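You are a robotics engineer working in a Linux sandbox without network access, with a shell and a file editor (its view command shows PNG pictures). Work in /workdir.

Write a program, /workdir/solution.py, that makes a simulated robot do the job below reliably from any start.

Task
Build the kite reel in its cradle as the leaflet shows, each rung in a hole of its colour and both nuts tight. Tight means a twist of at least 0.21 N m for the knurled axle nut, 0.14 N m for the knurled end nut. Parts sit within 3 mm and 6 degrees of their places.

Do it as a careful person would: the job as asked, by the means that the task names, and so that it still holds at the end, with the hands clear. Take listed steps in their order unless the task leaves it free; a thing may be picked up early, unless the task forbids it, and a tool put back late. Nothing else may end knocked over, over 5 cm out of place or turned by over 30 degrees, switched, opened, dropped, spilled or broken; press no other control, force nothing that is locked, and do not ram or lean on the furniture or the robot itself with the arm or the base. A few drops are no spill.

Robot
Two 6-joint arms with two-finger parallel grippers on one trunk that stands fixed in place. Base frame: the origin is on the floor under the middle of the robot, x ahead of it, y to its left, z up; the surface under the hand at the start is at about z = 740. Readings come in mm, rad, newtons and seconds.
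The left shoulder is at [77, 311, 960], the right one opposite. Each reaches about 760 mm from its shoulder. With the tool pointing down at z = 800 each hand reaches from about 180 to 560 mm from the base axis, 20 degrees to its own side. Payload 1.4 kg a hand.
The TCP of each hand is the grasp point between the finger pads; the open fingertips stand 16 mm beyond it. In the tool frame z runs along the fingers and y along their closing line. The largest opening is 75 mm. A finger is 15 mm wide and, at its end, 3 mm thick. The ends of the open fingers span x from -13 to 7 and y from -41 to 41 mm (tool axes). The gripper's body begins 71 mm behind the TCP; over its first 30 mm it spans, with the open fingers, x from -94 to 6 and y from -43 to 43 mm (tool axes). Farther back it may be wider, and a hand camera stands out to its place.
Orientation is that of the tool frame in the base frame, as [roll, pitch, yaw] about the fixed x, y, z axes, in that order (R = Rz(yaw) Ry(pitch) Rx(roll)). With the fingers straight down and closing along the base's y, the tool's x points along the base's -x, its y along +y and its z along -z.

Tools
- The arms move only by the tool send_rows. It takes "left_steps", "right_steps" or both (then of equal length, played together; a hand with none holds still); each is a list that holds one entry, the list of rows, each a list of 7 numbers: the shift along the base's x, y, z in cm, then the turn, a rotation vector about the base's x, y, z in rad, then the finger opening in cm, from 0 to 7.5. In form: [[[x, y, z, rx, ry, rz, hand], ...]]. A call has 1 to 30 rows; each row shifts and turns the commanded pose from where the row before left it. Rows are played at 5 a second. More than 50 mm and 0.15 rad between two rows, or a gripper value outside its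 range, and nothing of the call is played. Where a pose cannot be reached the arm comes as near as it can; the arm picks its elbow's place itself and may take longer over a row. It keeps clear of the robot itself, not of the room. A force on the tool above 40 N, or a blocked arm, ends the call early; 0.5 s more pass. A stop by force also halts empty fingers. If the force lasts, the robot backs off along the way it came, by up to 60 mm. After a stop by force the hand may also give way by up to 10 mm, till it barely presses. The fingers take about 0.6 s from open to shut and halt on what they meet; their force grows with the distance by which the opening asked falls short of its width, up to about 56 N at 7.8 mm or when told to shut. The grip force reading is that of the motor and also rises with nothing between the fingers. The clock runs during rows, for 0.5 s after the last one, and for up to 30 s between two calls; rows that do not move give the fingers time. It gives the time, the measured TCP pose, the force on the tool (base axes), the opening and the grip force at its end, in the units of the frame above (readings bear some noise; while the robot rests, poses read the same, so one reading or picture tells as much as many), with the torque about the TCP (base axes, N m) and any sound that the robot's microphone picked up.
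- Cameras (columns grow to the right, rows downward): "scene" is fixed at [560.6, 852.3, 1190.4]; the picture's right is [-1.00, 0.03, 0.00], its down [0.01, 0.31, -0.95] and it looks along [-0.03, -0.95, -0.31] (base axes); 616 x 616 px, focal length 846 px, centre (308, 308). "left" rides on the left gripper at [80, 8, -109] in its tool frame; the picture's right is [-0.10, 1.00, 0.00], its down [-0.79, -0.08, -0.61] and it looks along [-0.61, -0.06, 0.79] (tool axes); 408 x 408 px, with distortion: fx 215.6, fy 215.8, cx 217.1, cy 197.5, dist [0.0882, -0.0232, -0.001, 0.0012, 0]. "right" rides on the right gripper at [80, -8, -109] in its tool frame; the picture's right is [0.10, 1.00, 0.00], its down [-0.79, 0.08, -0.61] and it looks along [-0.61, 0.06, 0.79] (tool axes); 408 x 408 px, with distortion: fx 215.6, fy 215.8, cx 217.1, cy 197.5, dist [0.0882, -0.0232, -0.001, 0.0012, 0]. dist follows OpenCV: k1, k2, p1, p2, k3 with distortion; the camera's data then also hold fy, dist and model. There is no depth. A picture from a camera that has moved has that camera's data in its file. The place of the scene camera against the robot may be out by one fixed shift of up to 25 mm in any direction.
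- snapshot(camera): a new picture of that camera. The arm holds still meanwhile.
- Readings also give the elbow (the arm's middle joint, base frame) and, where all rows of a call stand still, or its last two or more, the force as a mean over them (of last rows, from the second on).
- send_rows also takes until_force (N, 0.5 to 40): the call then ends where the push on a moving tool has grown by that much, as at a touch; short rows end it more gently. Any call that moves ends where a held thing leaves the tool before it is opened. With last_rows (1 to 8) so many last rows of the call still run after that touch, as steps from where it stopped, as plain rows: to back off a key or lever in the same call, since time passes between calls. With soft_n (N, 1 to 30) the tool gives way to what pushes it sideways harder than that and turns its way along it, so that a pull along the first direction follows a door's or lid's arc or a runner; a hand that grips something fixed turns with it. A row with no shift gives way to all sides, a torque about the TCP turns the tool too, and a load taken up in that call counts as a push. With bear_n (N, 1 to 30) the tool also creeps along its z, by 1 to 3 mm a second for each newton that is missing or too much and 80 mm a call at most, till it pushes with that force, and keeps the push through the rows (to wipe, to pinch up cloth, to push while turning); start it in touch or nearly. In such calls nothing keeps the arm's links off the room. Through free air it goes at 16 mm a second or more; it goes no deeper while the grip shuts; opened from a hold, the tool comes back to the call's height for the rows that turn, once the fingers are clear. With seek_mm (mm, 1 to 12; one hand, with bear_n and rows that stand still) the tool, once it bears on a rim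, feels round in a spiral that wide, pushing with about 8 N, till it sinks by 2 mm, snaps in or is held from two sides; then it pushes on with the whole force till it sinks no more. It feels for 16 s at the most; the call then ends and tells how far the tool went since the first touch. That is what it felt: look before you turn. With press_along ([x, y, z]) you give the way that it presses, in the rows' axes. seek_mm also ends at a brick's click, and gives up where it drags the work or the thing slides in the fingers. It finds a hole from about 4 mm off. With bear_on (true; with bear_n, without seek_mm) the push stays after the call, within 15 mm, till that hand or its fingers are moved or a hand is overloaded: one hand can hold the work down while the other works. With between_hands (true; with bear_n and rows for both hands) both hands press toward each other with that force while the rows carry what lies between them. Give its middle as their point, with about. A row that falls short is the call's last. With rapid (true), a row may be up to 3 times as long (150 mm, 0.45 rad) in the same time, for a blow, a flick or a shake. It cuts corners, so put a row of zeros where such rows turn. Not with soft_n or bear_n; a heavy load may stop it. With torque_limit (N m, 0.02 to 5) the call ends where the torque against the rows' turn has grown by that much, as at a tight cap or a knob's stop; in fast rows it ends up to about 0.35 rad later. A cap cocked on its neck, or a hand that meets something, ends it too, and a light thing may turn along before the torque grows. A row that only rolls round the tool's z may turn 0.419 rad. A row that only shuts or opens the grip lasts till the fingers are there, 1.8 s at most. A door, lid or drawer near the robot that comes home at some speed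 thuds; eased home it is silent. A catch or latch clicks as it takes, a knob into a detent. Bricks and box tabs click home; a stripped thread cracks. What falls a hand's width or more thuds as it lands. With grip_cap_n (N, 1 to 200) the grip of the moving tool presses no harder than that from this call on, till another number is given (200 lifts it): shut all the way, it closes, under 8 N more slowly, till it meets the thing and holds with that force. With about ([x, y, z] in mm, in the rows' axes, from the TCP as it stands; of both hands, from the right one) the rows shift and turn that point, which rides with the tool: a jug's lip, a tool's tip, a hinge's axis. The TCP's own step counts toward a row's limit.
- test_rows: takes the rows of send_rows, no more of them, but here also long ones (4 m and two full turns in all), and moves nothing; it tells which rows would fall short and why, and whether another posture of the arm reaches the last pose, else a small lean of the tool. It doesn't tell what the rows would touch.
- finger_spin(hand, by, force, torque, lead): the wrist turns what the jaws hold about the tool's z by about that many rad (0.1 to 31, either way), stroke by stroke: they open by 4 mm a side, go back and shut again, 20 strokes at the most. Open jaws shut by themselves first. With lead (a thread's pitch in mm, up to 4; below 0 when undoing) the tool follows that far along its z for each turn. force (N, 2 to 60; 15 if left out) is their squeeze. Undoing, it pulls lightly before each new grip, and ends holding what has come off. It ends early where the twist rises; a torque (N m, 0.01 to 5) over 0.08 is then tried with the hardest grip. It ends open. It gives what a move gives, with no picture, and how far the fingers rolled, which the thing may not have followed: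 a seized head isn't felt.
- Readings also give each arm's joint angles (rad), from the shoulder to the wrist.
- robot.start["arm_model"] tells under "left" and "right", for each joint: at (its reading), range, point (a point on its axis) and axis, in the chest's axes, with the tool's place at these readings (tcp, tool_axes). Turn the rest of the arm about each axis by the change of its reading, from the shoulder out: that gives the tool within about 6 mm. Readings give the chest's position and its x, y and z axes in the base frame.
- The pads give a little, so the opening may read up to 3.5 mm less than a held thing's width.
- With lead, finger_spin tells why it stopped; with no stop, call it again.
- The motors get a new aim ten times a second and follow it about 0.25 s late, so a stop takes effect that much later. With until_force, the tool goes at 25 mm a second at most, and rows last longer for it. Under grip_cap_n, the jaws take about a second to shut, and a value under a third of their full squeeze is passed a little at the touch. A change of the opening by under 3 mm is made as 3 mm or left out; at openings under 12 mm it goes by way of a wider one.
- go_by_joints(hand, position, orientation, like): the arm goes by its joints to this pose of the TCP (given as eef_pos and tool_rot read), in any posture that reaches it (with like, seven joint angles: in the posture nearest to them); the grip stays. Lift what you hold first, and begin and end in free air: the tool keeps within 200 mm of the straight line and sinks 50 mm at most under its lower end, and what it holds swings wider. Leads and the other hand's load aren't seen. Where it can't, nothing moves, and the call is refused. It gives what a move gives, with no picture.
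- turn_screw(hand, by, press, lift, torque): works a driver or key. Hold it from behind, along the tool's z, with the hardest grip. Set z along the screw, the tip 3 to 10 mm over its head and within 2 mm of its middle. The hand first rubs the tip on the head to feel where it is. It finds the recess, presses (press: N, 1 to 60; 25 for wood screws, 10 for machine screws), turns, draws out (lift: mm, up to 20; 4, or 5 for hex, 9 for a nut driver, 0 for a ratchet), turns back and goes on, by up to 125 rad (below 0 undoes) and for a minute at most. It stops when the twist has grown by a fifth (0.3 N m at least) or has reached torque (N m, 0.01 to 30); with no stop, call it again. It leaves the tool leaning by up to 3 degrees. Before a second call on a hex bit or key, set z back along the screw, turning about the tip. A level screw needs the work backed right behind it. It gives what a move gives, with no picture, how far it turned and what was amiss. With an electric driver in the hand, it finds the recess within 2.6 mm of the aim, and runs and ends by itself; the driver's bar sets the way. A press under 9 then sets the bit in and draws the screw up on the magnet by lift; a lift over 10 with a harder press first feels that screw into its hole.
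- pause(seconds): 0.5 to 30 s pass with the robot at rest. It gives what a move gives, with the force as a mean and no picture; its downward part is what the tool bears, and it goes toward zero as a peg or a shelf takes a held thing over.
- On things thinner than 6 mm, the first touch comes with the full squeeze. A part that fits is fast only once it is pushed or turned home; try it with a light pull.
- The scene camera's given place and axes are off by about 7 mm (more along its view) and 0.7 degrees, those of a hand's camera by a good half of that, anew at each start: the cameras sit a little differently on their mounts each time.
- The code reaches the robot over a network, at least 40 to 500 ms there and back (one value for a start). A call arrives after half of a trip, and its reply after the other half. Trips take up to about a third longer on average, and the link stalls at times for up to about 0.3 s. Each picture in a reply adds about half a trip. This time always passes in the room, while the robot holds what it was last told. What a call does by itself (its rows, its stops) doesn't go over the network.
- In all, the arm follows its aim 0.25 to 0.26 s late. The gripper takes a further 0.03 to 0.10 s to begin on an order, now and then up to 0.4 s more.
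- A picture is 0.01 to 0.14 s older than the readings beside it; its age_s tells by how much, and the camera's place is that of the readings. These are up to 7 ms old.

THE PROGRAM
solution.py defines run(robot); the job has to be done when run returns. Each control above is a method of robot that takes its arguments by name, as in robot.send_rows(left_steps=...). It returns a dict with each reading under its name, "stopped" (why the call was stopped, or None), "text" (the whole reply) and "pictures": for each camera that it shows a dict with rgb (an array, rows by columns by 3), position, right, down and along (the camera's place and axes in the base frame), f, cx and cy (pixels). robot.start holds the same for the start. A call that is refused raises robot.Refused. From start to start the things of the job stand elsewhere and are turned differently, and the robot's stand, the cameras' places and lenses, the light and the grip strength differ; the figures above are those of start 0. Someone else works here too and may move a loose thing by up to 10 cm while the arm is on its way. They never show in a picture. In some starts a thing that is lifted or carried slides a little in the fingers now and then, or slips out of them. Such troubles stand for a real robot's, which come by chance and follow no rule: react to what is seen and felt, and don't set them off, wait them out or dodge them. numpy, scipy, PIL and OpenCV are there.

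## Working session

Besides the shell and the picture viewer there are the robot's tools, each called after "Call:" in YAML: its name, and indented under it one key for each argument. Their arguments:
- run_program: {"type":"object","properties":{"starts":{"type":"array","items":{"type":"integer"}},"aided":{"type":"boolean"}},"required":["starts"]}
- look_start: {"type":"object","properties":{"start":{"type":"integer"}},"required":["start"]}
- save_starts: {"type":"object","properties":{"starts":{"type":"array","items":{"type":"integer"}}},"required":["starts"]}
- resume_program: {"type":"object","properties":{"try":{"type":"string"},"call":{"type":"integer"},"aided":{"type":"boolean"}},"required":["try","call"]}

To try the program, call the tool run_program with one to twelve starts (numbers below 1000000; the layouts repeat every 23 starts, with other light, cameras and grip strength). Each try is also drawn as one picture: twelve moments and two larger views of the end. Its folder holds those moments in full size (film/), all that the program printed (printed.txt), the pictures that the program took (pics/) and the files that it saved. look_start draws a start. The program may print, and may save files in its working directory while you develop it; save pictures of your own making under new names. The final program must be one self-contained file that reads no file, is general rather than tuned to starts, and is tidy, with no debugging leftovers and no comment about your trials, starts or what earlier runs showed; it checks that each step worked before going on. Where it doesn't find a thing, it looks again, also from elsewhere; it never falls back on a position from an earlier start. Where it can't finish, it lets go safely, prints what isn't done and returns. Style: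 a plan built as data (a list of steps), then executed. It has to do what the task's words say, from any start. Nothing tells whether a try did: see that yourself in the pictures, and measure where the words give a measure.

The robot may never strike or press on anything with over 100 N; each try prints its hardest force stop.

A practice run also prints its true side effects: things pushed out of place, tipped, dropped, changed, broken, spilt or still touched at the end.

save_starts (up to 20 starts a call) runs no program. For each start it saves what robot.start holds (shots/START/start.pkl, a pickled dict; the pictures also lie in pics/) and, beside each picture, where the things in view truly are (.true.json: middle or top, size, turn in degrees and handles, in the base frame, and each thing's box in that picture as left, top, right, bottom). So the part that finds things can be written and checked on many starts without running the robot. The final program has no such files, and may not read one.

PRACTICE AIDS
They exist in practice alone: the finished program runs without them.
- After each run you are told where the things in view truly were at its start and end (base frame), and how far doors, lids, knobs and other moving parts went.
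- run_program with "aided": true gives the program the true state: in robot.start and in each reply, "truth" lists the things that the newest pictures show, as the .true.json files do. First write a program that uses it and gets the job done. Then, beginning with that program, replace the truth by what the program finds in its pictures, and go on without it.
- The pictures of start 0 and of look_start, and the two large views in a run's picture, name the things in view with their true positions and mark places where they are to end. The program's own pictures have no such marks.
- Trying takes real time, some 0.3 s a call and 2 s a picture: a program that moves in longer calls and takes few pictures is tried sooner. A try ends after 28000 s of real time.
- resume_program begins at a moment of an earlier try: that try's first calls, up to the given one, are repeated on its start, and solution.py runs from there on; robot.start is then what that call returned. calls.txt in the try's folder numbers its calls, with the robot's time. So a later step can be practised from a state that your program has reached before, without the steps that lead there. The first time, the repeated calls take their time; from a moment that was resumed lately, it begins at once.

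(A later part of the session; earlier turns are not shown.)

Call:
run_program:
  starts: [161,162,163,164,165,166,167,168,169,170,171,172]
  aided: false

```text
start 161: the program ran to its end; ended at 1490 s after 727 calls; force stops 0; side effects: none; picture: runs/032_start161/film.png
truly, at the start (base frame, mm): red rung middle [578.0, 227.0, 782.0], turned -127.0 degrees; green rung middle [552.0, 193.0, 782.0], turned -127.0 degrees; red rung middle [501.0, 126.0, 782.0], turned -127.0 degrees; green rung middle [565.0, 131.0, 782.0], turned -127.0 degrees; red rung middle [591.0, 164.0, 782.0], turned -127.0 degrees; green rung middle [527.0, 160.0, 782.0], turned -127.0 degrees; red rung middle [540.0, 97.0, 782.0], turned -127.0 degrees; green rung middle [616.0, 198.0, 782.0], turned -127.0 degrees; top cheek middle [408.0, -342.0, 752.0], turned -118.0 degrees; hub tube middle [687.0, 112.0, 765.0], turned 105.0 degrees; steel washer middle [362.0, -144.0, 757.0], turned -139.0 degrees; finger guard middle [707.0, -87.0, 757.0], turned -150.0 degrees; rubber sleeve middle [543.0, -237.0, 775.0], turned 120.0 degrees; nylon washer middle [287.0, -209.0, 757.0], turned -139.0 degrees; knurled axle nut middle [414.0, 20.0, 747.0], turned -8.0 degrees; knurled end nut middle [426.0, -178.0, 749.0], turned -27.0 degrees
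truly, at the end (base frame, mm): red rung middle [472.0, -120.0, 817.0], turned -156.0 degrees; green rung middle [508.0, -137.0, 817.0], turned -153.0 degrees; red rung middle [547.0, -49.0, 817.0], turned -159.0 degrees; green rung middle [511.0, -33.0, 817.0], turned -175.0 degrees; red rung middle [474.0, -47.0, 817.0], turned -134.0 degrees; green rung middle [562.0, -86.0, 817.0], turned -179.0 degrees; red rung middle [546.0, -122.0, 817.0], turned -119.0 degrees; green rung middle [458.0, -83.0, 817.0], turned -152.0 degrees; top cheek middle [510.0, -85.0, 853.0], turned -91.0 degrees; hub tube middle [510.0, -84.0, 817.0], turned 33.0 degrees; steel washer middle [510.0, -85.0, 867.0], turned -122.0 degrees; finger guard middle [510.0, -85.0, 885.0], turned -153.0 degrees; rubber sleeve middle [509.0, -85.0, 923.0], turned 144.0 degrees; nylon washer middle [509.0, -85.0, 960.0], turned -68.0 degrees; knurled axle nut middle [510.0, -85.0, 876.0], turned -47.0 degrees; knurled end nut middle [510.0, -85.0, 973.0], turned -35.0 degrees
The reel is built.

start 162: the program ran to its end; ended at 1651 s after 732 calls; force stops 0; side effects: none; picture: runs/032_start162/film.png
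truly, at the start (base frame, mm): red rung middle [487.0, 267.0, 782.0], turned -84.0 degrees; green rung middle [492.0, 225.0, 782.0], turned -84.0 degrees; red rung middle [501.0, 141.0, 782.0], turned -84.0 degrees; green rung middle [544.0, 188.0, 782.0], turned -84.0 degrees; red rung middle [539.0, 230.0, 782.0], turned -84.0 degrees; green rung middle [496.0, 183.0, 782.0], turned -84.0 degrees; red rung middle [548.0, 146.0, 782.0], turned -84.0 degrees; green rung middle [535.0, 272.0, 782.0], turned -84.0 degrees; top cheek middle [729.0, -206.0, 752.0], turned -176.0 degrees; hub tube middle [522.0, 349.0, 765.0], turned -115.0 degrees; steel washer middle [559.0, -148.0, 757.0], turned -106.0 degrees; finger guard middle [702.0, 149.0, 757.0], turned -79.0 degrees; rubber sleeve middle [622.0, 340.0, 775.0], turned 38.0 degrees; nylon washer middle [531.0, -244.0, 757.0], turned -106.0 degrees; knurled axle nut middle [741.0, -347.0, 747.0], turned -50.0 degrees; knurled end nut middle [452.0, -10.0, 749.0], turned -11.0 degrees
truly, at the end (base frame, mm): red rung middle [622.0, 53.0, 817.0], turned -108.0 degrees; green rung middle [658.0, 37.0, 817.0], turned -142.0 degrees; red rung middle [673.0, -1.0, 817.0], turned -59.0 degrees; red rung middle [569.0, 2.0, 817.0], turned -107.0 degrees; green rung middle [585.0, 38.0, 817.0], turned -116.0 degrees; top cheek middle [621.0, 1.0, 853.0], turned 178.0 degrees; hub tube middle [621.0, 1.0, 817.0], turned -169.0 degrees; steel washer middle [621.0, 1.0, 867.0], turned -92.0 degrees; finger guard middle [620.0, 1.0, 885.0], turned -68.0 degrees; rubber sleeve middle [620.0, 1.0, 923.0], turned -3.0 degrees; nylon washer middle [621.0, 1.0, 960.0], turned -106.0 degrees; knurled axle nut middle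 [621.0, 1.0, 876.0], turned -43.0 degrees; knurled end nut middle [621.0, 1.0, 973.0], turned -23.0 degrees; end cap middle [512.0, 414.0, 759.0], turned -90.0 degrees; end cap middle [512.0, 458.0, 759.0], turned -90.0 degrees; spacer tube middle [568.0, 414.0, 778.0], turned -90.0 degrees
The reel is built.

start 163: the program ran to its end; ended at 1961 s after 816 calls; force stops 0; side effects: none; picture: runs/032_start163/film.png
truly, at the start (base frame, mm): red rung middle [511.0, 163.0, 782.0], turned -116.0 degrees; green rung middle [493.0, 125.0, 782.0], turned -116.0 degrees; red rung middle [456.0, 50.0, 782.0], turned -116.0 degrees; green rung middle [518.0, 66.0, 782.0], turned -116.0 degrees; red rung middle [536.0, 104.0, 782.0], turned -116.0 degrees; green rung middle [475.0, 87.0, 782.0], turned -116.0 degrees; red rung middle [499.0, 29.0, 782.0], turned -116.0 degrees; green rung middle [555.0, 142.0, 782.0], turned -116.0 degrees; top cheek middle [694.0, -330.0, 752.0], turned -103.0 degrees; hub tube middle [617.0, 225.0, 765.0], turned -86.0 degrees; steel washer middle [510.0, -257.0, 757.0], turned -81.0 degrees; finger guard middle [753.0, 61.0, 757.0], turned -82.0 degrees; rubber sleeve middle [750.0, -96.0, 775.0], turned 3.0 degrees; nylon washer middle [526.0, -356.0, 757.0], turned -81.0 degrees; knurled axle nut middle [452.0, -87.0, 747.0], turned 14.0 degrees; knurled end nut middle [478.0, -172.0, 749.0], turned -62.0 degrees
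truly, at the end (base frame, mm): green rung middle [657.0, -136.0, 817.0], turned -141.0 degrees; red rung middle [568.0, -99.0, 817.0], turned -144.0 degrees; green rung middle [584.0, -63.0, 817.0], turned -135.0 degrees; red rung middle [620.0, -151.0, 817.0], turned -138.0 degrees; green rung middle [584.0, -136.0, 817.0], turned -125.0 degrees; top cheek middle [620.0, -99.0, 853.0], turned -135.0 degrees; hub tube middle [620.0, -99.0, 817.0], turned -125.0 degrees; steel washer middle [620.0, -99.0, 867.0], turned -57.0 degrees; finger guard middle [620.0, -99.0, 885.0], turned -35.0 degrees; rubber sleeve middle [620.0, -99.0, 923.0], turned -22.0 degrees; nylon washer middle [620.0, -99.0, 960.0], turned -74.0 degrees; knurled axle nut middle [620.0, -99.0, 876.0], turned -11.0 degrees; knurled end nut middle [620.0, -99.0, 973.0], turned -52.0 degrees; nut board middle [522.0, -331.0, 747.0], turned -81.0 degrees
Looking for it, as the top cheek slipped out of the fingers.
Could not fit the top cheek yet: the top cheek does not sit in its place.
The reel is built.

start 164: the program ran to its end; ended at 1782 s after 785 calls; force stops 0; side effects: none; picture: runs/032_start164/film.png
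truly, at the start (base frame, mm): red rung middle [481.0, 275.0, 782.0], turned -88.0 degrees; green rung middle [482.0, 233.0, 782.0], turned -88.0 degrees; red rung middle [485.0, 149.0, 782.0], turned -88.0 degrees; green rung middle [531.0, 193.0, 782.0], turned -88.0 degrees; red rung middle [530.0, 235.0, 782.0], turned -88.0 degrees; green rung middle [483.0, 191.0, 782.0], turned -88.0 degrees; red rung middle [533.0, 151.0, 782.0], turned -88.0 degrees; green rung middle [529.0, 276.0, 782.0], turned -88.0 degrees; top cheek middle [644.0, -226.0, 752.0], turned -108.0 degrees; hub tube middle [579.0, 343.0, 765.0], turned 64.0 degrees; steel washer middle [462.0, -168.0, 757.0], turned -85.0 degrees; finger guard middle [686.0, 147.0, 757.0], turned -97.0 degrees; rubber sleeve middle [401.0, 278.0, 775.0], turned 60.0 degrees; nylon washer middle [471.0, -267.0, 757.0], turned -85.0 degrees; knurled axle nut middle [706.0, 36.0, 747.0], turned 2.0 degrees; knurled end nut middle [434.0, -43.0, 749.0], turned 9.0 degrees
truly, at the end (base frame, mm): red rung middle [622.0, -1.0, 817.0], turned -150.0 degrees; red rung middle [569.0, -52.0, 817.0], turned -108.0 degrees; green rung middle [533.0, -37.0, 817.0], turned -110.0 degrees; red rung middle [570.0, 52.0, 817.0], turned -123.0 degrees; green rung middle [606.0, -37.0, 817.0], turned -49.0 degrees; red rung middle [518.0, 0.0, 817.0], turned -105.0 degrees; green rung middle [533.0, 37.0, 817.0], turned -112.0 degrees; top cheek middle [570.0, 0.0, 853.0], turned -135.0 degrees; hub tube middle [570.0, 0.0, 817.0], turned 22.0 degrees; steel washer middle [570.0, 0.0, 867.0], turned -75.0 degrees; finger guard middle [570.0, -1.0, 885.0], turned -77.0 degrees; rubber sleeve middle [570.0, -1.0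, 923.0], turned 31.0 degrees; nylon washer middle [570.0, -1.0, 960.0], turned -50.0 degrees; knurled axle nut middle [570.0, 0.0, 876.0], turned 7.0 degrees; knurled end nut middle [570.0, 0.0, 973.0], turned 8.0 degrees; end cap middle [462.0, 414.0, 759.0], turned -90.0 degrees
The reel is built.

start 165: the program ran to its end; ended at 1557 s after 737 calls; force stops 0; side effects: none; picture: runs/032_start165/film.png
truly, at the start (base frame, mm): red rung middle [442.0, 316.0, 782.0], turned -106.0 degrees; green rung middle [431.0, 276.0, 782.0], turned -106.0 degrees; red rung middle [407.0, 195.0, 782.0], turned -106.0 degrees; green rung middle [465.0, 222.0, 782.0], turned -106.0 degrees; red rung middle [477.0, 263.0, 782.0], turned -106.0 degrees; green rung middle [419.0, 236.0, 782.0], turned -106.0 degrees; red rung middle [453.0, 182.0, 782.0], turned -106.0 degrees; green rung middle [488.0, 303.0, 782.0], turned -106.0 degrees; top cheek middle [637.0, -147.0, 752.0], turned -177.0 degrees; hub tube middle [702.0, 28.0, 765.0], turned 101.0 degrees; steel washer middle [432.0, -111.0, 757.0], turned -89.0 degrees; finger guard middle [703.0, 226.0, 757.0], turned -91.0 degrees; rubber sleeve middle [386.0, 391.0, 775.0], turned -11.0 degrees; nylon washer middle [434.0, -211.0, 757.0], turned -89.0 degrees; knurled axle nut middle [748.0, -43.0, 747.0], turned 0.0 degrees; knurled end nut middle [515.0, -265.0, 749.0], turned -61.0 degrees
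truly, at the end (base frame, mm): red rung middle [572.0, 102.0, 817.0], turned -122.0 degrees; green rung middle [535.0, 88.0, 817.0], turned -130.0 degrees; red rung middle [519.0, 51.0, 817.0], turned -135.0 degrees; green rung middle [608.0, 86.0, 817.0], turned -151.0 degrees; green rung middle [533.0, 14.0, 817.0], turned -136.0 degrees; top cheek middle [571.0, 50.0, 853.0], turned 179.0 degrees; hub tube middle [571.0, 50.0, 817.0], turned 124.0 degrees; steel washer middle [571.0, 50.0, 867.0], turned -58.0 degrees; finger guard middle [570.0, 50.0, 885.0], turned -110.0 degrees; rubber sleeve middle [571.0, 49.0, 923.0], turned -70.0 degrees; nylon washer middle [571.0, 49.0, 960.0], turned -64.0 degrees; knurled axle nut middle [571.0, 50.0, 876.0], turned -16.0 degrees; knurled end nut middle [571.0, 50.0, 973.0], turned -27.0 degrees; end cap middle [462.0, 464.0, 759.0], turned -90.0 degrees; end cap middle [462.0, 508.0, 759.0], turned -90.0 degrees; spacer tube middle [518.0, 464.0, 778.0], turned -90.0 degrees
The reel is built.

start 166: the program ran to its end; ended at 1530 s after 719 calls; force stops 0; side effects: none; picture: runs/032_start166/film.png
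truly, at the start (base frame, mm): red rung middle [471.0, 220.0, 782.0], turned -88.0 degrees; green rung middle [473.0, 178.0, 782.0], turned -88.0 degrees; red rung middle [477.0, 94.0, 782.0], turned -88.0 degrees; green rung middle [523.0, 138.0, 782.0], turned -88.0 degrees; red rung middle [521.0, 180.0, 782.0], turned -88.0 degrees; green rung middle [475.0, 136.0, 782.0], turned -88.0 degrees; red rung middle [525.0, 96.0, 782.0], turned -88.0 degrees; green rung middle [519.0, 222.0, 782.0], turned -88.0 degrees; top cheek middle [637.0, -239.0, 752.0], turned 3.0 degrees; hub tube middle [721.0, 182.0, 765.0], turned -129.0 degrees; steel washer middle [427.0, -212.0, 757.0], turned -96.0 degrees; finger guard middle [625.0, 96.0, 757.0], turned -83.0 degrees; rubber sleeve middle [701.0, 271.0, 775.0], turned -179.0 degrees; nylon washer middle [417.0, -311.0, 757.0], turned -96.0 degrees; knurled axle nut middle [461.0, -82.0, 747.0], turned 131.0 degrees; knurled end nut middle [526.0, -353.0, 749.0], turned 83.0 degrees
truly, at the end (base frame, mm): red rung middle [622.0, -49.0, 817.0], turned -146.0 degrees; red rung middle [518.0, -50.0, 817.0], turned -106.0 degrees; green rung middle [607.0, -86.0, 817.0], turned -43.0 degrees; red rung middle [570.0, -102.0, 817.0], turned -100.0 degrees; green rung middle [533.0, -87.0, 817.0], turned -113.0 degrees; top cheek middle [570.0, -50.0, 853.0], turned 0.0 degrees; hub tube middle [570.0, -49.0, 817.0], turned -133.0 degrees; steel washer middle [570.0, -50.0, 867.0], turned -90.0 degrees; finger guard middle [570.0, -50.0, 885.0], turned -100.0 degrees; rubber sleeve middle [570.0, -49.0, 923.0], turned 147.0 degrees; nylon washer middle [570.0, -50.0, 960.0], turned -66.0 degrees; knurled axle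 nut middle [570.0, -50.0, 876.0], turned 131.0 degrees; knurled end nut middle [570.0, -50.0, 973.0], turned 89.0 degrees; nut board middle [420.0, -286.0, 747.0], turned -96.0 degrees; parts board middle [490.0, 430.0, 752.0], turned -90.0 degrees; blue long spar middle [654.0, 408.0, 876.0], turned -90.0 degrees
The reel is built.

start 167: the program ran to its end; ended at 1748 s after 770 calls; force stops 0; side effects: none; picture: runs/032_start167/film.png
truly, at the start (base frame, mm): red rung middle [465.0, 157.0, 782.0], turned -83.0 degrees; green rung middle [470.0, 115.0, 782.0], turned -83.0 degrees; red rung middle [480.0, 32.0, 782.0], turned -83.0 degrees; green rung middle [523.0, 79.0, 782.0], turned -83.0 degrees; red rung middle [518.0, 121.0, 782.0], turned -83.0 degrees; green rung middle [475.0, 73.0, 782.0], turned -83.0 degrees; red rung middle [528.0, 37.0, 782.0], turned -83.0 degrees; green rung middle [513.0, 162.0, 782.0], turned -83.0 degrees; top cheek middle [673.0, -378.0, 752.0], turned -8.0 degrees; hub tube middle [700.0, -16.0, 765.0], turned -28.0 degrees; steel washer middle [489.0, -286.0, 757.0], turned -87.0 degrees; finger guard middle [632.0, 39.0, 757.0], turned -90.0 degrees; rubber sleeve middle [422.0, -197.0, 775.0], turned 167.0 degrees; nylon washer middle [495.0, -386.0, 757.0], turned -87.0 degrees; knurled axle nut middle [451.0, -331.0, 752.0], turned 103.0 degrees; knurled end nut middle [398.0, -265.0, 749.0], turned -154.0 degrees
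truly, at the end (base frame, mm): red rung middle [569.0, -201.0, 817.0], turned -121.0 degrees; green rung middle [608.0, -113.0, 817.0], turned -123.0 degrees; green rung middle [534.0, -112.0, 817.0], turned -105.0 degrees; red rung middle [518.0, -149.0, 817.0], turned -127.0 degrees; red rung middle [571.0, -97.0, 817.0], turned -121.0 degrees; green rung middle [533.0, -186.0, 817.0], turned -96.0 degrees; top cheek middle [570.0, -149.0, 853.0], turned 44.0 degrees; hub tube middle [570.0, -149.0, 817.0], turned 2.0 degrees; steel washer middle [571.0, -149.0, 867.0], turned -80.0 degrees; finger guard middle [571.0, -149.0, 885.0], turned -109.0 degrees; rubber sleeve middle [570.0, -149.0, 923.0], turned 169.0 degrees; nylon washer middle [570.0, -149.0, 960.0], turned -76.0 degrees; knurled axle nut middle [570.0, -149.0, 876.0], turned 91.0 degrees; knurled end nut middle [570.0, -149.0, 973.0], turned -125.0 degrees; end cap middle [462.0, 396.0, 759.0], turned -90.0 degrees; end cap middle [462.0, 352.0, 759.0], turned -90.0 degrees
The reel is built.

start 168: the program ran to its end; ended at 1631 s after 675 calls; force stops 0; side effects: none; picture: runs/032_start168/film.png
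truly, at the start (base frame, mm): red rung middle [454.0, 353.0, 782.0], turned -102.0 degrees; green rung middle [445.0, 312.0, 782.0], turned -102.0 degrees; red rung middle [427.0, 230.0, 782.0], turned -102.0 degrees; green rung middle [483.0, 261.0, 782.0], turned -102.0 degrees; red rung middle [492.0, 302.0, 782.0], turned -102.0 degrees; green rung middle [436.0, 271.0, 782.0], turned -102.0 degrees; red rung middle [474.0, 220.0, 782.0], turned -102.0 degrees; green rung middle [501.0, 343.0, 782.0], turned -102.0 degrees; top cheek middle [681.0, -154.0, 752.0], turned -98.0 degrees; hub tube middle [712.0, 125.0, 765.0], turned 72.0 degrees; steel washer middle [481.0, -115.0, 757.0], turned -93.0 degrees; finger guard middle [625.0, 255.0, 757.0], turned -91.0 degrees; rubber sleeve middle [758.0, 342.0, 775.0], turned -146.0 degrees; nylon washer middle [477.0, -215.0, 757.0], turned -93.0 degrees; knurled axle nut middle [561.0, -264.0, 747.0], turned -16.0 degrees; knurled end nut middle [377.0, -191.0, 749.0], turned 109.0 degrees
truly, at the end (base frame, mm): red rung middle [572.0, 103.0, 817.0], turned -133.0 degrees; green rung middle [535.0, 88.0, 817.0], turned -135.0 degrees; red rung middle [519.0, 52.0, 817.0], turned -140.0 degrees; green rung middle [609.0, 86.0, 817.0], turned -158.0 degrees; green rung middle [533.0, 15.0, 817.0], turned -127.0 degrees; top cheek middle [571.0, 51.0, 853.0], turned -92.0 degrees; hub tube middle [571.0, 51.0, 817.0], turned 60.0 degrees; steel washer middle [571.0, 50.0, 867.0], turned -73.0 degrees; finger guard middle [570.0, 51.0, 885.0], turned -160.0 degrees; rubber sleeve middle [570.0, 51.0, 923.0], turned -174.0 degrees; nylon washer middle [570.0, 51.0, 960.0], turned -69.0 degrees; knurled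 axle nut middle [571.0, 51.0, 876.0], turned -4.0 degrees; knurled end nut middle [571.0, 51.0, 973.0], turned 155.0 degrees; end cap middle [462.0, 464.0, 759.0], turned -90.0 degrees; end cap middle [462.0, 508.0, 759.0], turned -90.0 degrees; spacer tube middle [518.0, 464.0, 778.0], turned -90.0 degrees
The reel is built.

start 169: the program ran to its end; ended at 1488 s after 704 calls; force stops 0; side effects: none; picture: runs/032_start169/film.png
truly, at the start (base frame, mm): red rung middle [456.0, 358.0, 782.0], turned -98.0 degrees; green rung middle [449.0, 316.0, 782.0], turned -98.0 degrees; red rung middle [437.0, 233.0, 782.0], turned -98.0 degrees; green rung middle [491.0, 267.0, 782.0], turned -98.0 degrees; red rung middle [497.0, 309.0, 782.0], turned -98.0 degrees; green rung middle [443.0, 274.0, 782.0], turned -98.0 degrees; red rung middle [484.0, 226.0, 782.0], turned -98.0 degrees; green rung middle [503.0, 350.0, 782.0], turned -98.0 degrees; top cheek middle [666.0, -171.0, 752.0], turned -100.0 degrees; hub tube middle [748.0, 316.0, 765.0], turned 99.0 degrees; steel washer middle [404.0, -106.0, 757.0], turned -85.0 degrees; finger guard middle [648.0, 209.0, 757.0], turned -93.0 degrees; rubber sleeve middle [731.0, 130.0, 775.0], turned 91.0 degrees; nylon washer middle [413.0, -205.0, 757.0], turned -85.0 degrees; knurled axle nut middle [410.0, 78.0, 747.0], turned 56.0 degrees; knurled end nut middle [502.0, -112.0, 749.0], turned 132.0 degrees
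truly, at the end (base frame, mm): green rung middle [607.0, 13.0, 817.0], turned -126.0 degrees; red rung middle [519.0, 51.0, 817.0], turned -137.0 degrees; red rung middle [570.0, -1.0, 817.0], turned -121.0 degrees; green rung middle [533.0, 14.0, 817.0], turned -131.0 degrees; top cheek middle [571.0, 50.0, 853.0], turned -91.0 degrees; hub tube middle [570.0, 51.0, 817.0], turned 72.0 degrees; steel washer middle [571.0, 50.0, 867.0], turned -73.0 degrees; finger guard middle [570.0, 51.0, 885.0], turned -63.0 degrees; rubber sleeve middle [570.0, 51.0, 923.0], turned 82.0 degrees; nylon washer middle [571.0, 50.0, 960.0], turned -45.0 degrees; knurled axle nut middle [570.0, 51.0, 876.0], turned 42.0 degrees; knurled end nut middle [570.0, 51.0, 973.0], turned 163.0 degrees; rung stand middle [470.0, 291.0, 748.0], turned -99.0 degrees; nut board middle [411.0, -180.0, 747.0], turned -85.0 degrees; parts board middle [490.0, 530.0, 752.0], turned -90.0 degrees; yellow long spar middle [654.0, 464.0, 876.0], turned -90.0 degrees
The reel is built.

start 170: the program ran to its end; ended at 1545 s after 750 calls; force stops 0; side effects: none; picture: runs/032_start170/film.png
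truly, at the start (base frame, mm): red rung middle [491.0, 228.0, 782.0], turned -89.0 degrees; green rung middle [492.0, 186.0, 782.0], turned -89.0 degrees; red rung middle [493.0, 102.0, 782.0], turned -89.0 degrees; green rung middle [540.0, 145.0, 782.0], turned -89.0 degrees; red rung middle [540.0, 187.0, 782.0], turned -89.0 degrees; green rung middle [492.0, 144.0, 782.0], turned -89.0 degrees; red rung middle [541.0, 103.0, 782.0], turned -89.0 degrees; green rung middle [539.0, 229.0, 782.0], turned -89.0 degrees; top cheek middle [646.0, -274.0, 752.0], turned -49.0 degrees; hub tube middle [396.0, 273.0, 765.0], turned 22.0 degrees; steel washer middle [487.0, -208.0, 757.0], turned -89.0 degrees; finger guard middle [626.0, 121.0, 757.0], turned -92.0 degrees; rubber sleeve middle [802.0, 204.0, 775.0], turned 163.0 degrees; nylon washer middle [489.0, -308.0, 757.0], turned -89.0 degrees; knurled axle nut middle [408.0, -125.0, 747.0], turned -69.0 degrees; knurled end nut middle [506.0, -374.0, 757.0], turned 155.0 degrees
truly, at the end (base frame, mm): red rung middle [622.0, -51.0, 817.0], turned -57.0 degrees; green rung middle [532.0, -85.0, 817.0], turned -105.0 degrees; red rung middle [518.0, -48.0, 817.0], turned -113.0 degrees; green rung middle [606.0, -87.0, 817.0], turned -84.0 degrees; red rung middle [569.0, -102.0, 817.0], turned -106.0 degrees; green rung middle [534.0, -12.0, 817.0], turned -114.0 degrees; top cheek middle [570.0, -50.0, 853.0], turned -46.0 degrees; hub tube middle [570.0, -50.0, 817.0], turned -9.0 degrees; steel washer middle [570.0, -50.0, 867.0], turned -89.0 degrees; finger guard middle [570.0, -50.0, 885.0], turned -161.0 degrees; rubber sleeve middle [570.0, -49.0, 923.0], turned 133.0 degrees; nylon washer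 middle [570.0, -50.0, 960.0], turned -47.0 degrees; knurled axle nut middle [570.0, -50.0, 876.0], turned -89.0 degrees; knurled end nut middle [570.0, -50.0, 973.0], turned 178.0 degrees; end cap middle [462.0, 408.0, 759.0], turned -90.0 degrees; end cap middle [462.0, 364.0, 759.0], turned -90.0 degrees
Looking for it, as the top cheek slipped out of the fingers.
Could not fit the top cheek yet: the top cheek does not sit in its place.
The reel is built.

start 171: the program ran to its end; ended at 1771 s after 709 calls; force stops 0; side effects: none; picture: runs/032_start171/film.png
truly, at the start (base frame, mm): red rung middle [475.0, 263.0, 782.0], turned -80.0 degrees; green rung middle [482.0, 221.0, 782.0], turned -80.0 degrees; red rung middle [496.0, 138.0, 782.0], turned -80.0 degrees; green rung middle [537.0, 188.0, 782.0], turned -80.0 degrees; red rung middle [530.0, 229.0, 782.0], turned -80.0 degrees; green rung middle [489.0, 180.0, 782.0], turned -80.0 degrees; red rung middle [544.0, 146.0, 782.0], turned -80.0 degrees; green rung middle [523.0, 271.0, 782.0], turned -80.0 degrees; top cheek middle [707.0, -251.0, 752.0], turned 69.0 degrees; hub tube middle [768.0, 139.0, 765.0], turned 67.0 degrees; steel washer middle [550.0, -153.0, 757.0], turned -92.0 degrees; finger guard middle [653.0, 154.0, 757.0], turned -106.0 degrees; rubber sleeve middle [615.0, 344.0, 775.0], turned -55.0 degrees; nylon washer middle [546.0, -253.0, 757.0], turned -92.0 degrees; knurled axle nut middle [453.0, -213.0, 747.0], turned 102.0 degrees; knurled end nut middle [575.0, -289.0, 757.0], turned -81.0 degrees
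truly, at the end (base frame, mm): red rung middle [621.0, -52.0, 817.0], turned -101.0 degrees; green rung middle [657.0, -36.0, 817.0], turned -52.0 degrees; red rung middle [568.0, -1.0, 817.0], turned -98.0 degrees; green rung middle [584.0, -37.0, 817.0], turned -111.0 degrees; top cheek middle [620.0, 0.0, 853.0], turned 46.0 degrees; hub tube middle [619.0, 1.0, 817.0], turned 52.0 degrees; steel washer middle [620.0, 0.0, 867.0], turned -74.0 degrees; finger guard middle [619.0, 1.0, 885.0], turned -76.0 degrees; rubber sleeve middle [619.0, 1.0, 923.0], turned -96.0 degrees; nylon washer middle [620.0, 1.0, 960.0], turned -62.0 degrees; knurled axle nut middle [620.0, 0.0, 876.0], turned 111.0 degrees; knurled end nut middle [620.0, 0.0, 973.0], turned -57.0 degrees; end cap middle [512.0, 414.0, 759.0], turned -90.0 degrees; end cap middle [512.0, 458.0, 759.0], turned -90.0 degrees; end cap middle [512.0, 502.0, 759.0], turned -90.0 degrees; spacer tube middle [568.0, 414.0, 778.0], turned -90.0 degrees
The reel is built.

start 172: the program ran to its end; ended at 1763 s after 874 calls; force stops 0; side effects: none; picture: runs/032_start172/film.png
truly, at the start (base frame, mm): red rung middle [549.0, 361.0, 782.0], turned -111.0 degrees; green rung middle [535.0, 321.0, 782.0], turned -111.0 degrees; red rung middle [505.0, 243.0, 782.0], turned -111.0 degrees; green rung middle [565.0, 265.0, 782.0], turned -111.0 degrees; red rung middle [580.0, 304.0, 782.0], turned -111.0 degrees; green rung middle [520.0, 282.0, 782.0], turned -111.0 degrees; red rung middle [550.0, 226.0, 782.0], turned -111.0 degrees; green rung middle [594.0, 344.0, 782.0], turned -111.0 degrees; top cheek middle [709.0, -192.0, 752.0], turned 87.0 degrees; hub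 tube middle [721.0, 265.0, 773.0], turned -96.0 degrees; steel washer middle [526.0, -82.0, 757.0], turned -104.0 degrees; finger guard middle [740.0, 197.0, 757.0], turned -91.0 degrees; rubber sleeve middle [471.0, 93.0, 775.0], turned -117.0 degrees; nylon washer middle [502.0, -179.0, 757.0], turned -104.0 degrees; knurled end nut middle [468.0, -136.0, 755.0], turned -66.0 degrees; rung stand middle [550.0, 293.0, 748.0], turned -111.0 degrees
truly, at the end (base frame, mm): red rung middle [549.0, 361.0, 782.0], turned -110.0 degrees; green rung middle [477.0, 147.0, 747.0], turned -20.0 degrees; red rung middle [673.0, 49.0, 817.0], turned -172.0 degrees; green rung middle [629.0, -4.0, 799.0], turned -79.0 degrees; red rung middle [580.0, 304.0, 782.0], turned -111.0 degrees; green rung middle [658.0, 86.0, 817.0], turned -155.0 degrees; red rung middle [550.0, 226.0, 782.0], turned -111.0 degrees; green rung middle [452.0, 294.0, 747.0], turned 0.0 degrees; top cheek middle [709.0, -192.0, 752.0], turned 87.0 degrees; hub tube middle [621.0, 50.0, 817.0], turned -164.0 degrees; steel washer middle [526.0, -82.0, 757.0], turned -104.0 degrees; finger guard middle [740.0, 197.0, 757.0], turned -91.0 degrees; rubber sleeve middle [477.0, 99.0, 775.0], turned -108.0 degrees; nylon washer middle [502.0, -179.0, 757.0], turned -104.0 degrees; knurled axle nut middle [668.0, -84.0, 747.0], turned 49.0 degrees; knurled end nut middle [468.0, -136.0, 755.0], turned -66.0 degrees
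Could not gather the far parts yet: the axle nut is no longer where it was.
Backing off, as the green rung does not go in.
Could not fit the green rung in hole 5 yet: the green rung cannot be seated from this grip.
Backing off, as the green rung has swung in the fingers.
Could not fit the green rung in hole 5 yet: the green rung cannot be seated from this grip.
Backing off, as the green rung has swung in the fingers.
Backing off, as the green rung has swung in the fingers.
Could not fit the green rung in hole 5 yet: the green rung cannot be seated from this grip.
Backing off, as the green rung has swung in the fingers.
Backing off, as the green rung does not show in the fingers.
Backing off, as the green rung has swung in the fingers.
Could not fit the green rung in hole 5 yet: the green rung cannot be seated from this grip.
Could not fit the green rung in hole 5 yet: the green rung slipped out of the fingers.
Backing off, as the green rung has swung in the fingers.
Could not fit the green rung in hole 5 yet: the green rung cannot be seated from this grip.
Could not fit the green rung in hole 5 yet: the green rung does not sit in its place.
Stopped: 7 tries to fit the green rung in hole 5 failed. Not done: fit the green rung in hole 5; fit the red rung in hole 0; fit the red rung in hole 4; fit the green rung in hole 1; fit the green rung in hole 3; fit the red rung in hole 2; fit the top cheek; fit the steel washer; fit the axle nut; tighten the axle nut; fit the finger guard; fit the rubber sleeve; fit the nylon washer; fit the end nut; tighten the end nut.
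```

View /workdir/runs/032_start172/film.png

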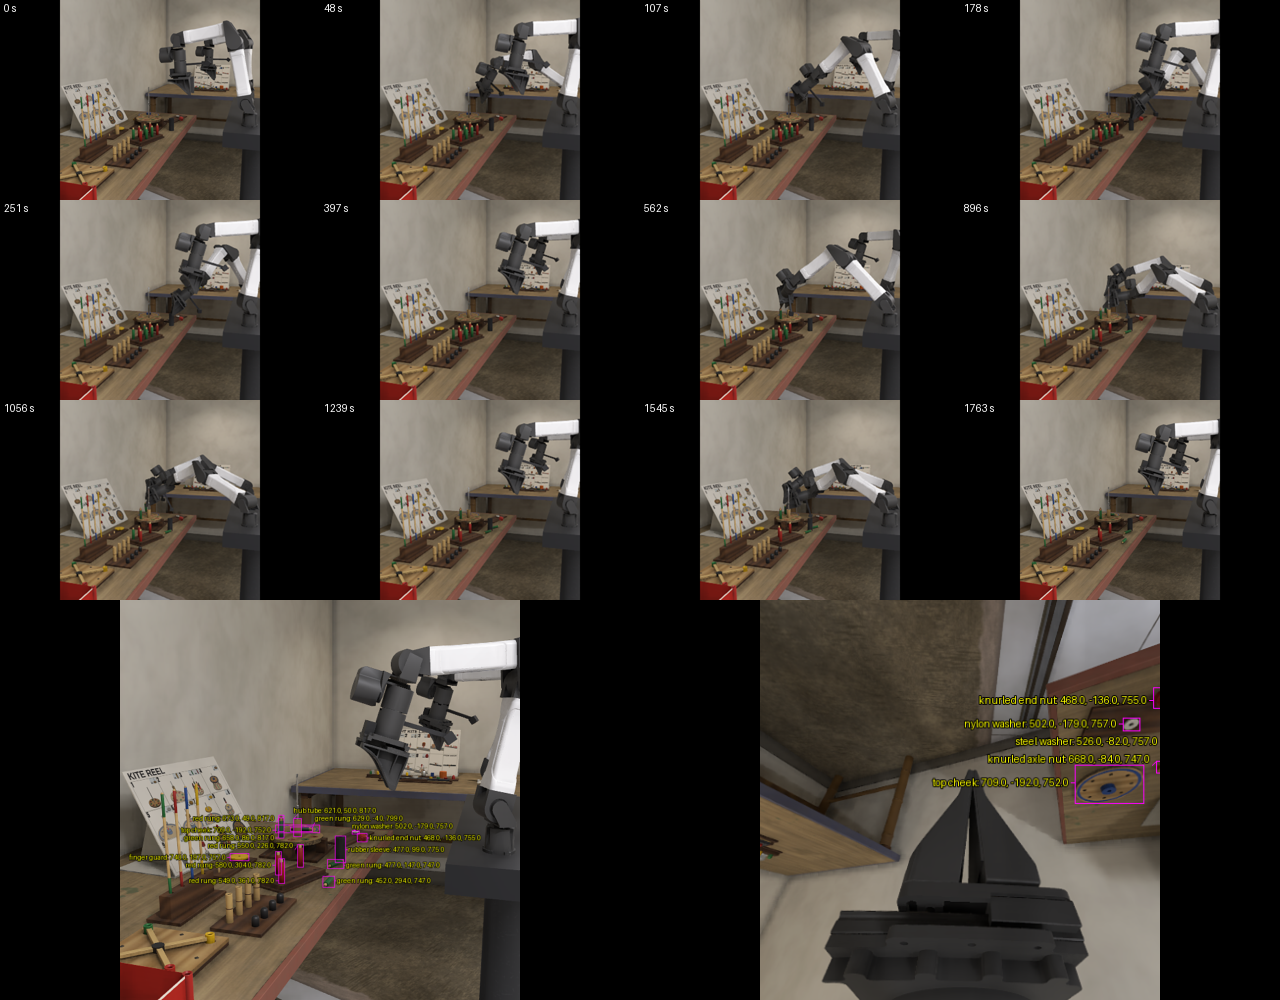

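```bash
cd /workdir && ls runs/032_start172 && ls runs/032_start172/pics | wc -l && ls runs/032_start172/film && head -c 1500 runs/032_start172/calls.txt && cat runs/032_start172/printed.txt | head -40
```

```text
calls.txt
film
film.png
pics
printed.txt
solution.py
560
00_0s.png
01_48s.png
02_107s.png
03_178s.png
04_251s.png
05_397s.png
06_562s.png
07_896s.png
08_1056s.png
09_1239s.png
10_1545s.png
11_1763s.png
1 2.2 s send_rows
2 4.5 s send_rows
3 7.9 s send_rows
4 8.7 s send_rows
5 8.8 s snapshot
6 10.4 s send_rows
7 10.5 s snapshot
8 11.9 s send_rows
9 15.4 s send_rows
10 15.5 s snapshot
11 17.7 s send_rows
12 17.8 s snapshot
13 20.0 s send_rows
14 20.1 s snapshot
15 24.1 s send_rows
16 24.2 s snapshot
17 28.0 s send_rows
18 28.2 s snapshot
19 32.3 s send_rows
20 32.4 s snapshot
21 36.5 s send_rows
22 36.6 s snapshot
23 40.5 s send_rows
24 40.6 s snapshot
25 43.8 s send_rows
26 43.9 s snapshot
27 47.6 s send_rows
28 47.7 s snapshot
29 52.0 s send_rows
30 52.1 s snapshot
31 54.4 s send_rows
32 54.5 s snapshot
33 56.6 s send_rows
34 56.7 s snapshot
35 59.8 s send_rows
36 63.2 s send_rows
37 64.0 s send_rows
38 64.2 s snapshot
39 65.5 s send_rows
40 65.6 s snapshot
41 67.0 s send_rows
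42 70.4 s send_rows
43 70.5 s snapshot
44 72.7 s send_rows
45 72.8 s snapshot
46 75.0 s send_rows
47 75.1 s snapshot
48 79.8 s send_rows
49 79.9 s snapshot
50 84.0 s send_rows
51 84.1 s snapshot
52 88.8 s send_rows
53 88.9 s snapshot
54 96.1 s send_rows
55 96.2 s snapshot
56 100.5 s send_rows
57 100.7 s snapshot
58 107.2 s send_rows
59 107.3 s snapshot
60 111.5 s send_rows
61 111.6 s snapshot
62 115.4 s send_rows
63 115.6 s snapshot
64 117.9 s send_rows
65 118.0 s snapshot
66 120.1 s send_rows
67 120.2 s snapshot
68 123.5 s send_rows
69 144.0 s send_rows
70 149.7 s send_rows
71 149.8 s snapshot
72 151.5 s send_rows
73 152.8 s send_rows
74 153.8 s send_rows
75 154.8 s send_rows
76 154.9 s snapshot
77 15Could not gather the far parts yet: the axle nut is no longer where it was.
Backing off, as the green rung does not go in.
Could not fit the green rung in hole 5 yet: the green rung cannot be seated from this grip.
Backing off, as the green rung has swung in the fingers.
Could not fit the green rung in hole 5 yet: the green rung cannot be seated from this grip.
Backing off, as the green rung has swung in the fingers.
Backing off, as the green rung has swung in the fingers.
Could not fit the green rung in hole 5 yet: the green rung cannot be seated from this grip.
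Backing off, as the green rung has swung in the fingers.
Backing off, as the green rung does not show in the fingers.
Backing off, as the green rung has swung in the fingers.
Could not fit the green rung in hole 5 yet: the green rung cannot be seated from this grip.
Could not fit the green rung in hole 5 yet: the green rung slipped out of the fingers.
Backing off, as the green rung has swung in the fingers.
Could not fit the green rung in hole 5 yet: the green rung cannot be seated from this grip.
Could not fit the green rung in hole 5 yet: the green rung does not sit in its place.
Stopped: 7 tries to fit the green rung in hole 5 failed. Not done: fit the green rung in hole 5; fit the red rung in hole 0; fit the red rung in hole 4; fit the green rung in hole 1; fit the green rung in hole 3; fit the red rung in hole 2; fit the top cheek; fit the steel washer; fit the axle nut; tighten the axle nut; fit the finger guard; fit the rubber sleeve; fit the nylon washer; fit the end nut; tighten the end nut.
```

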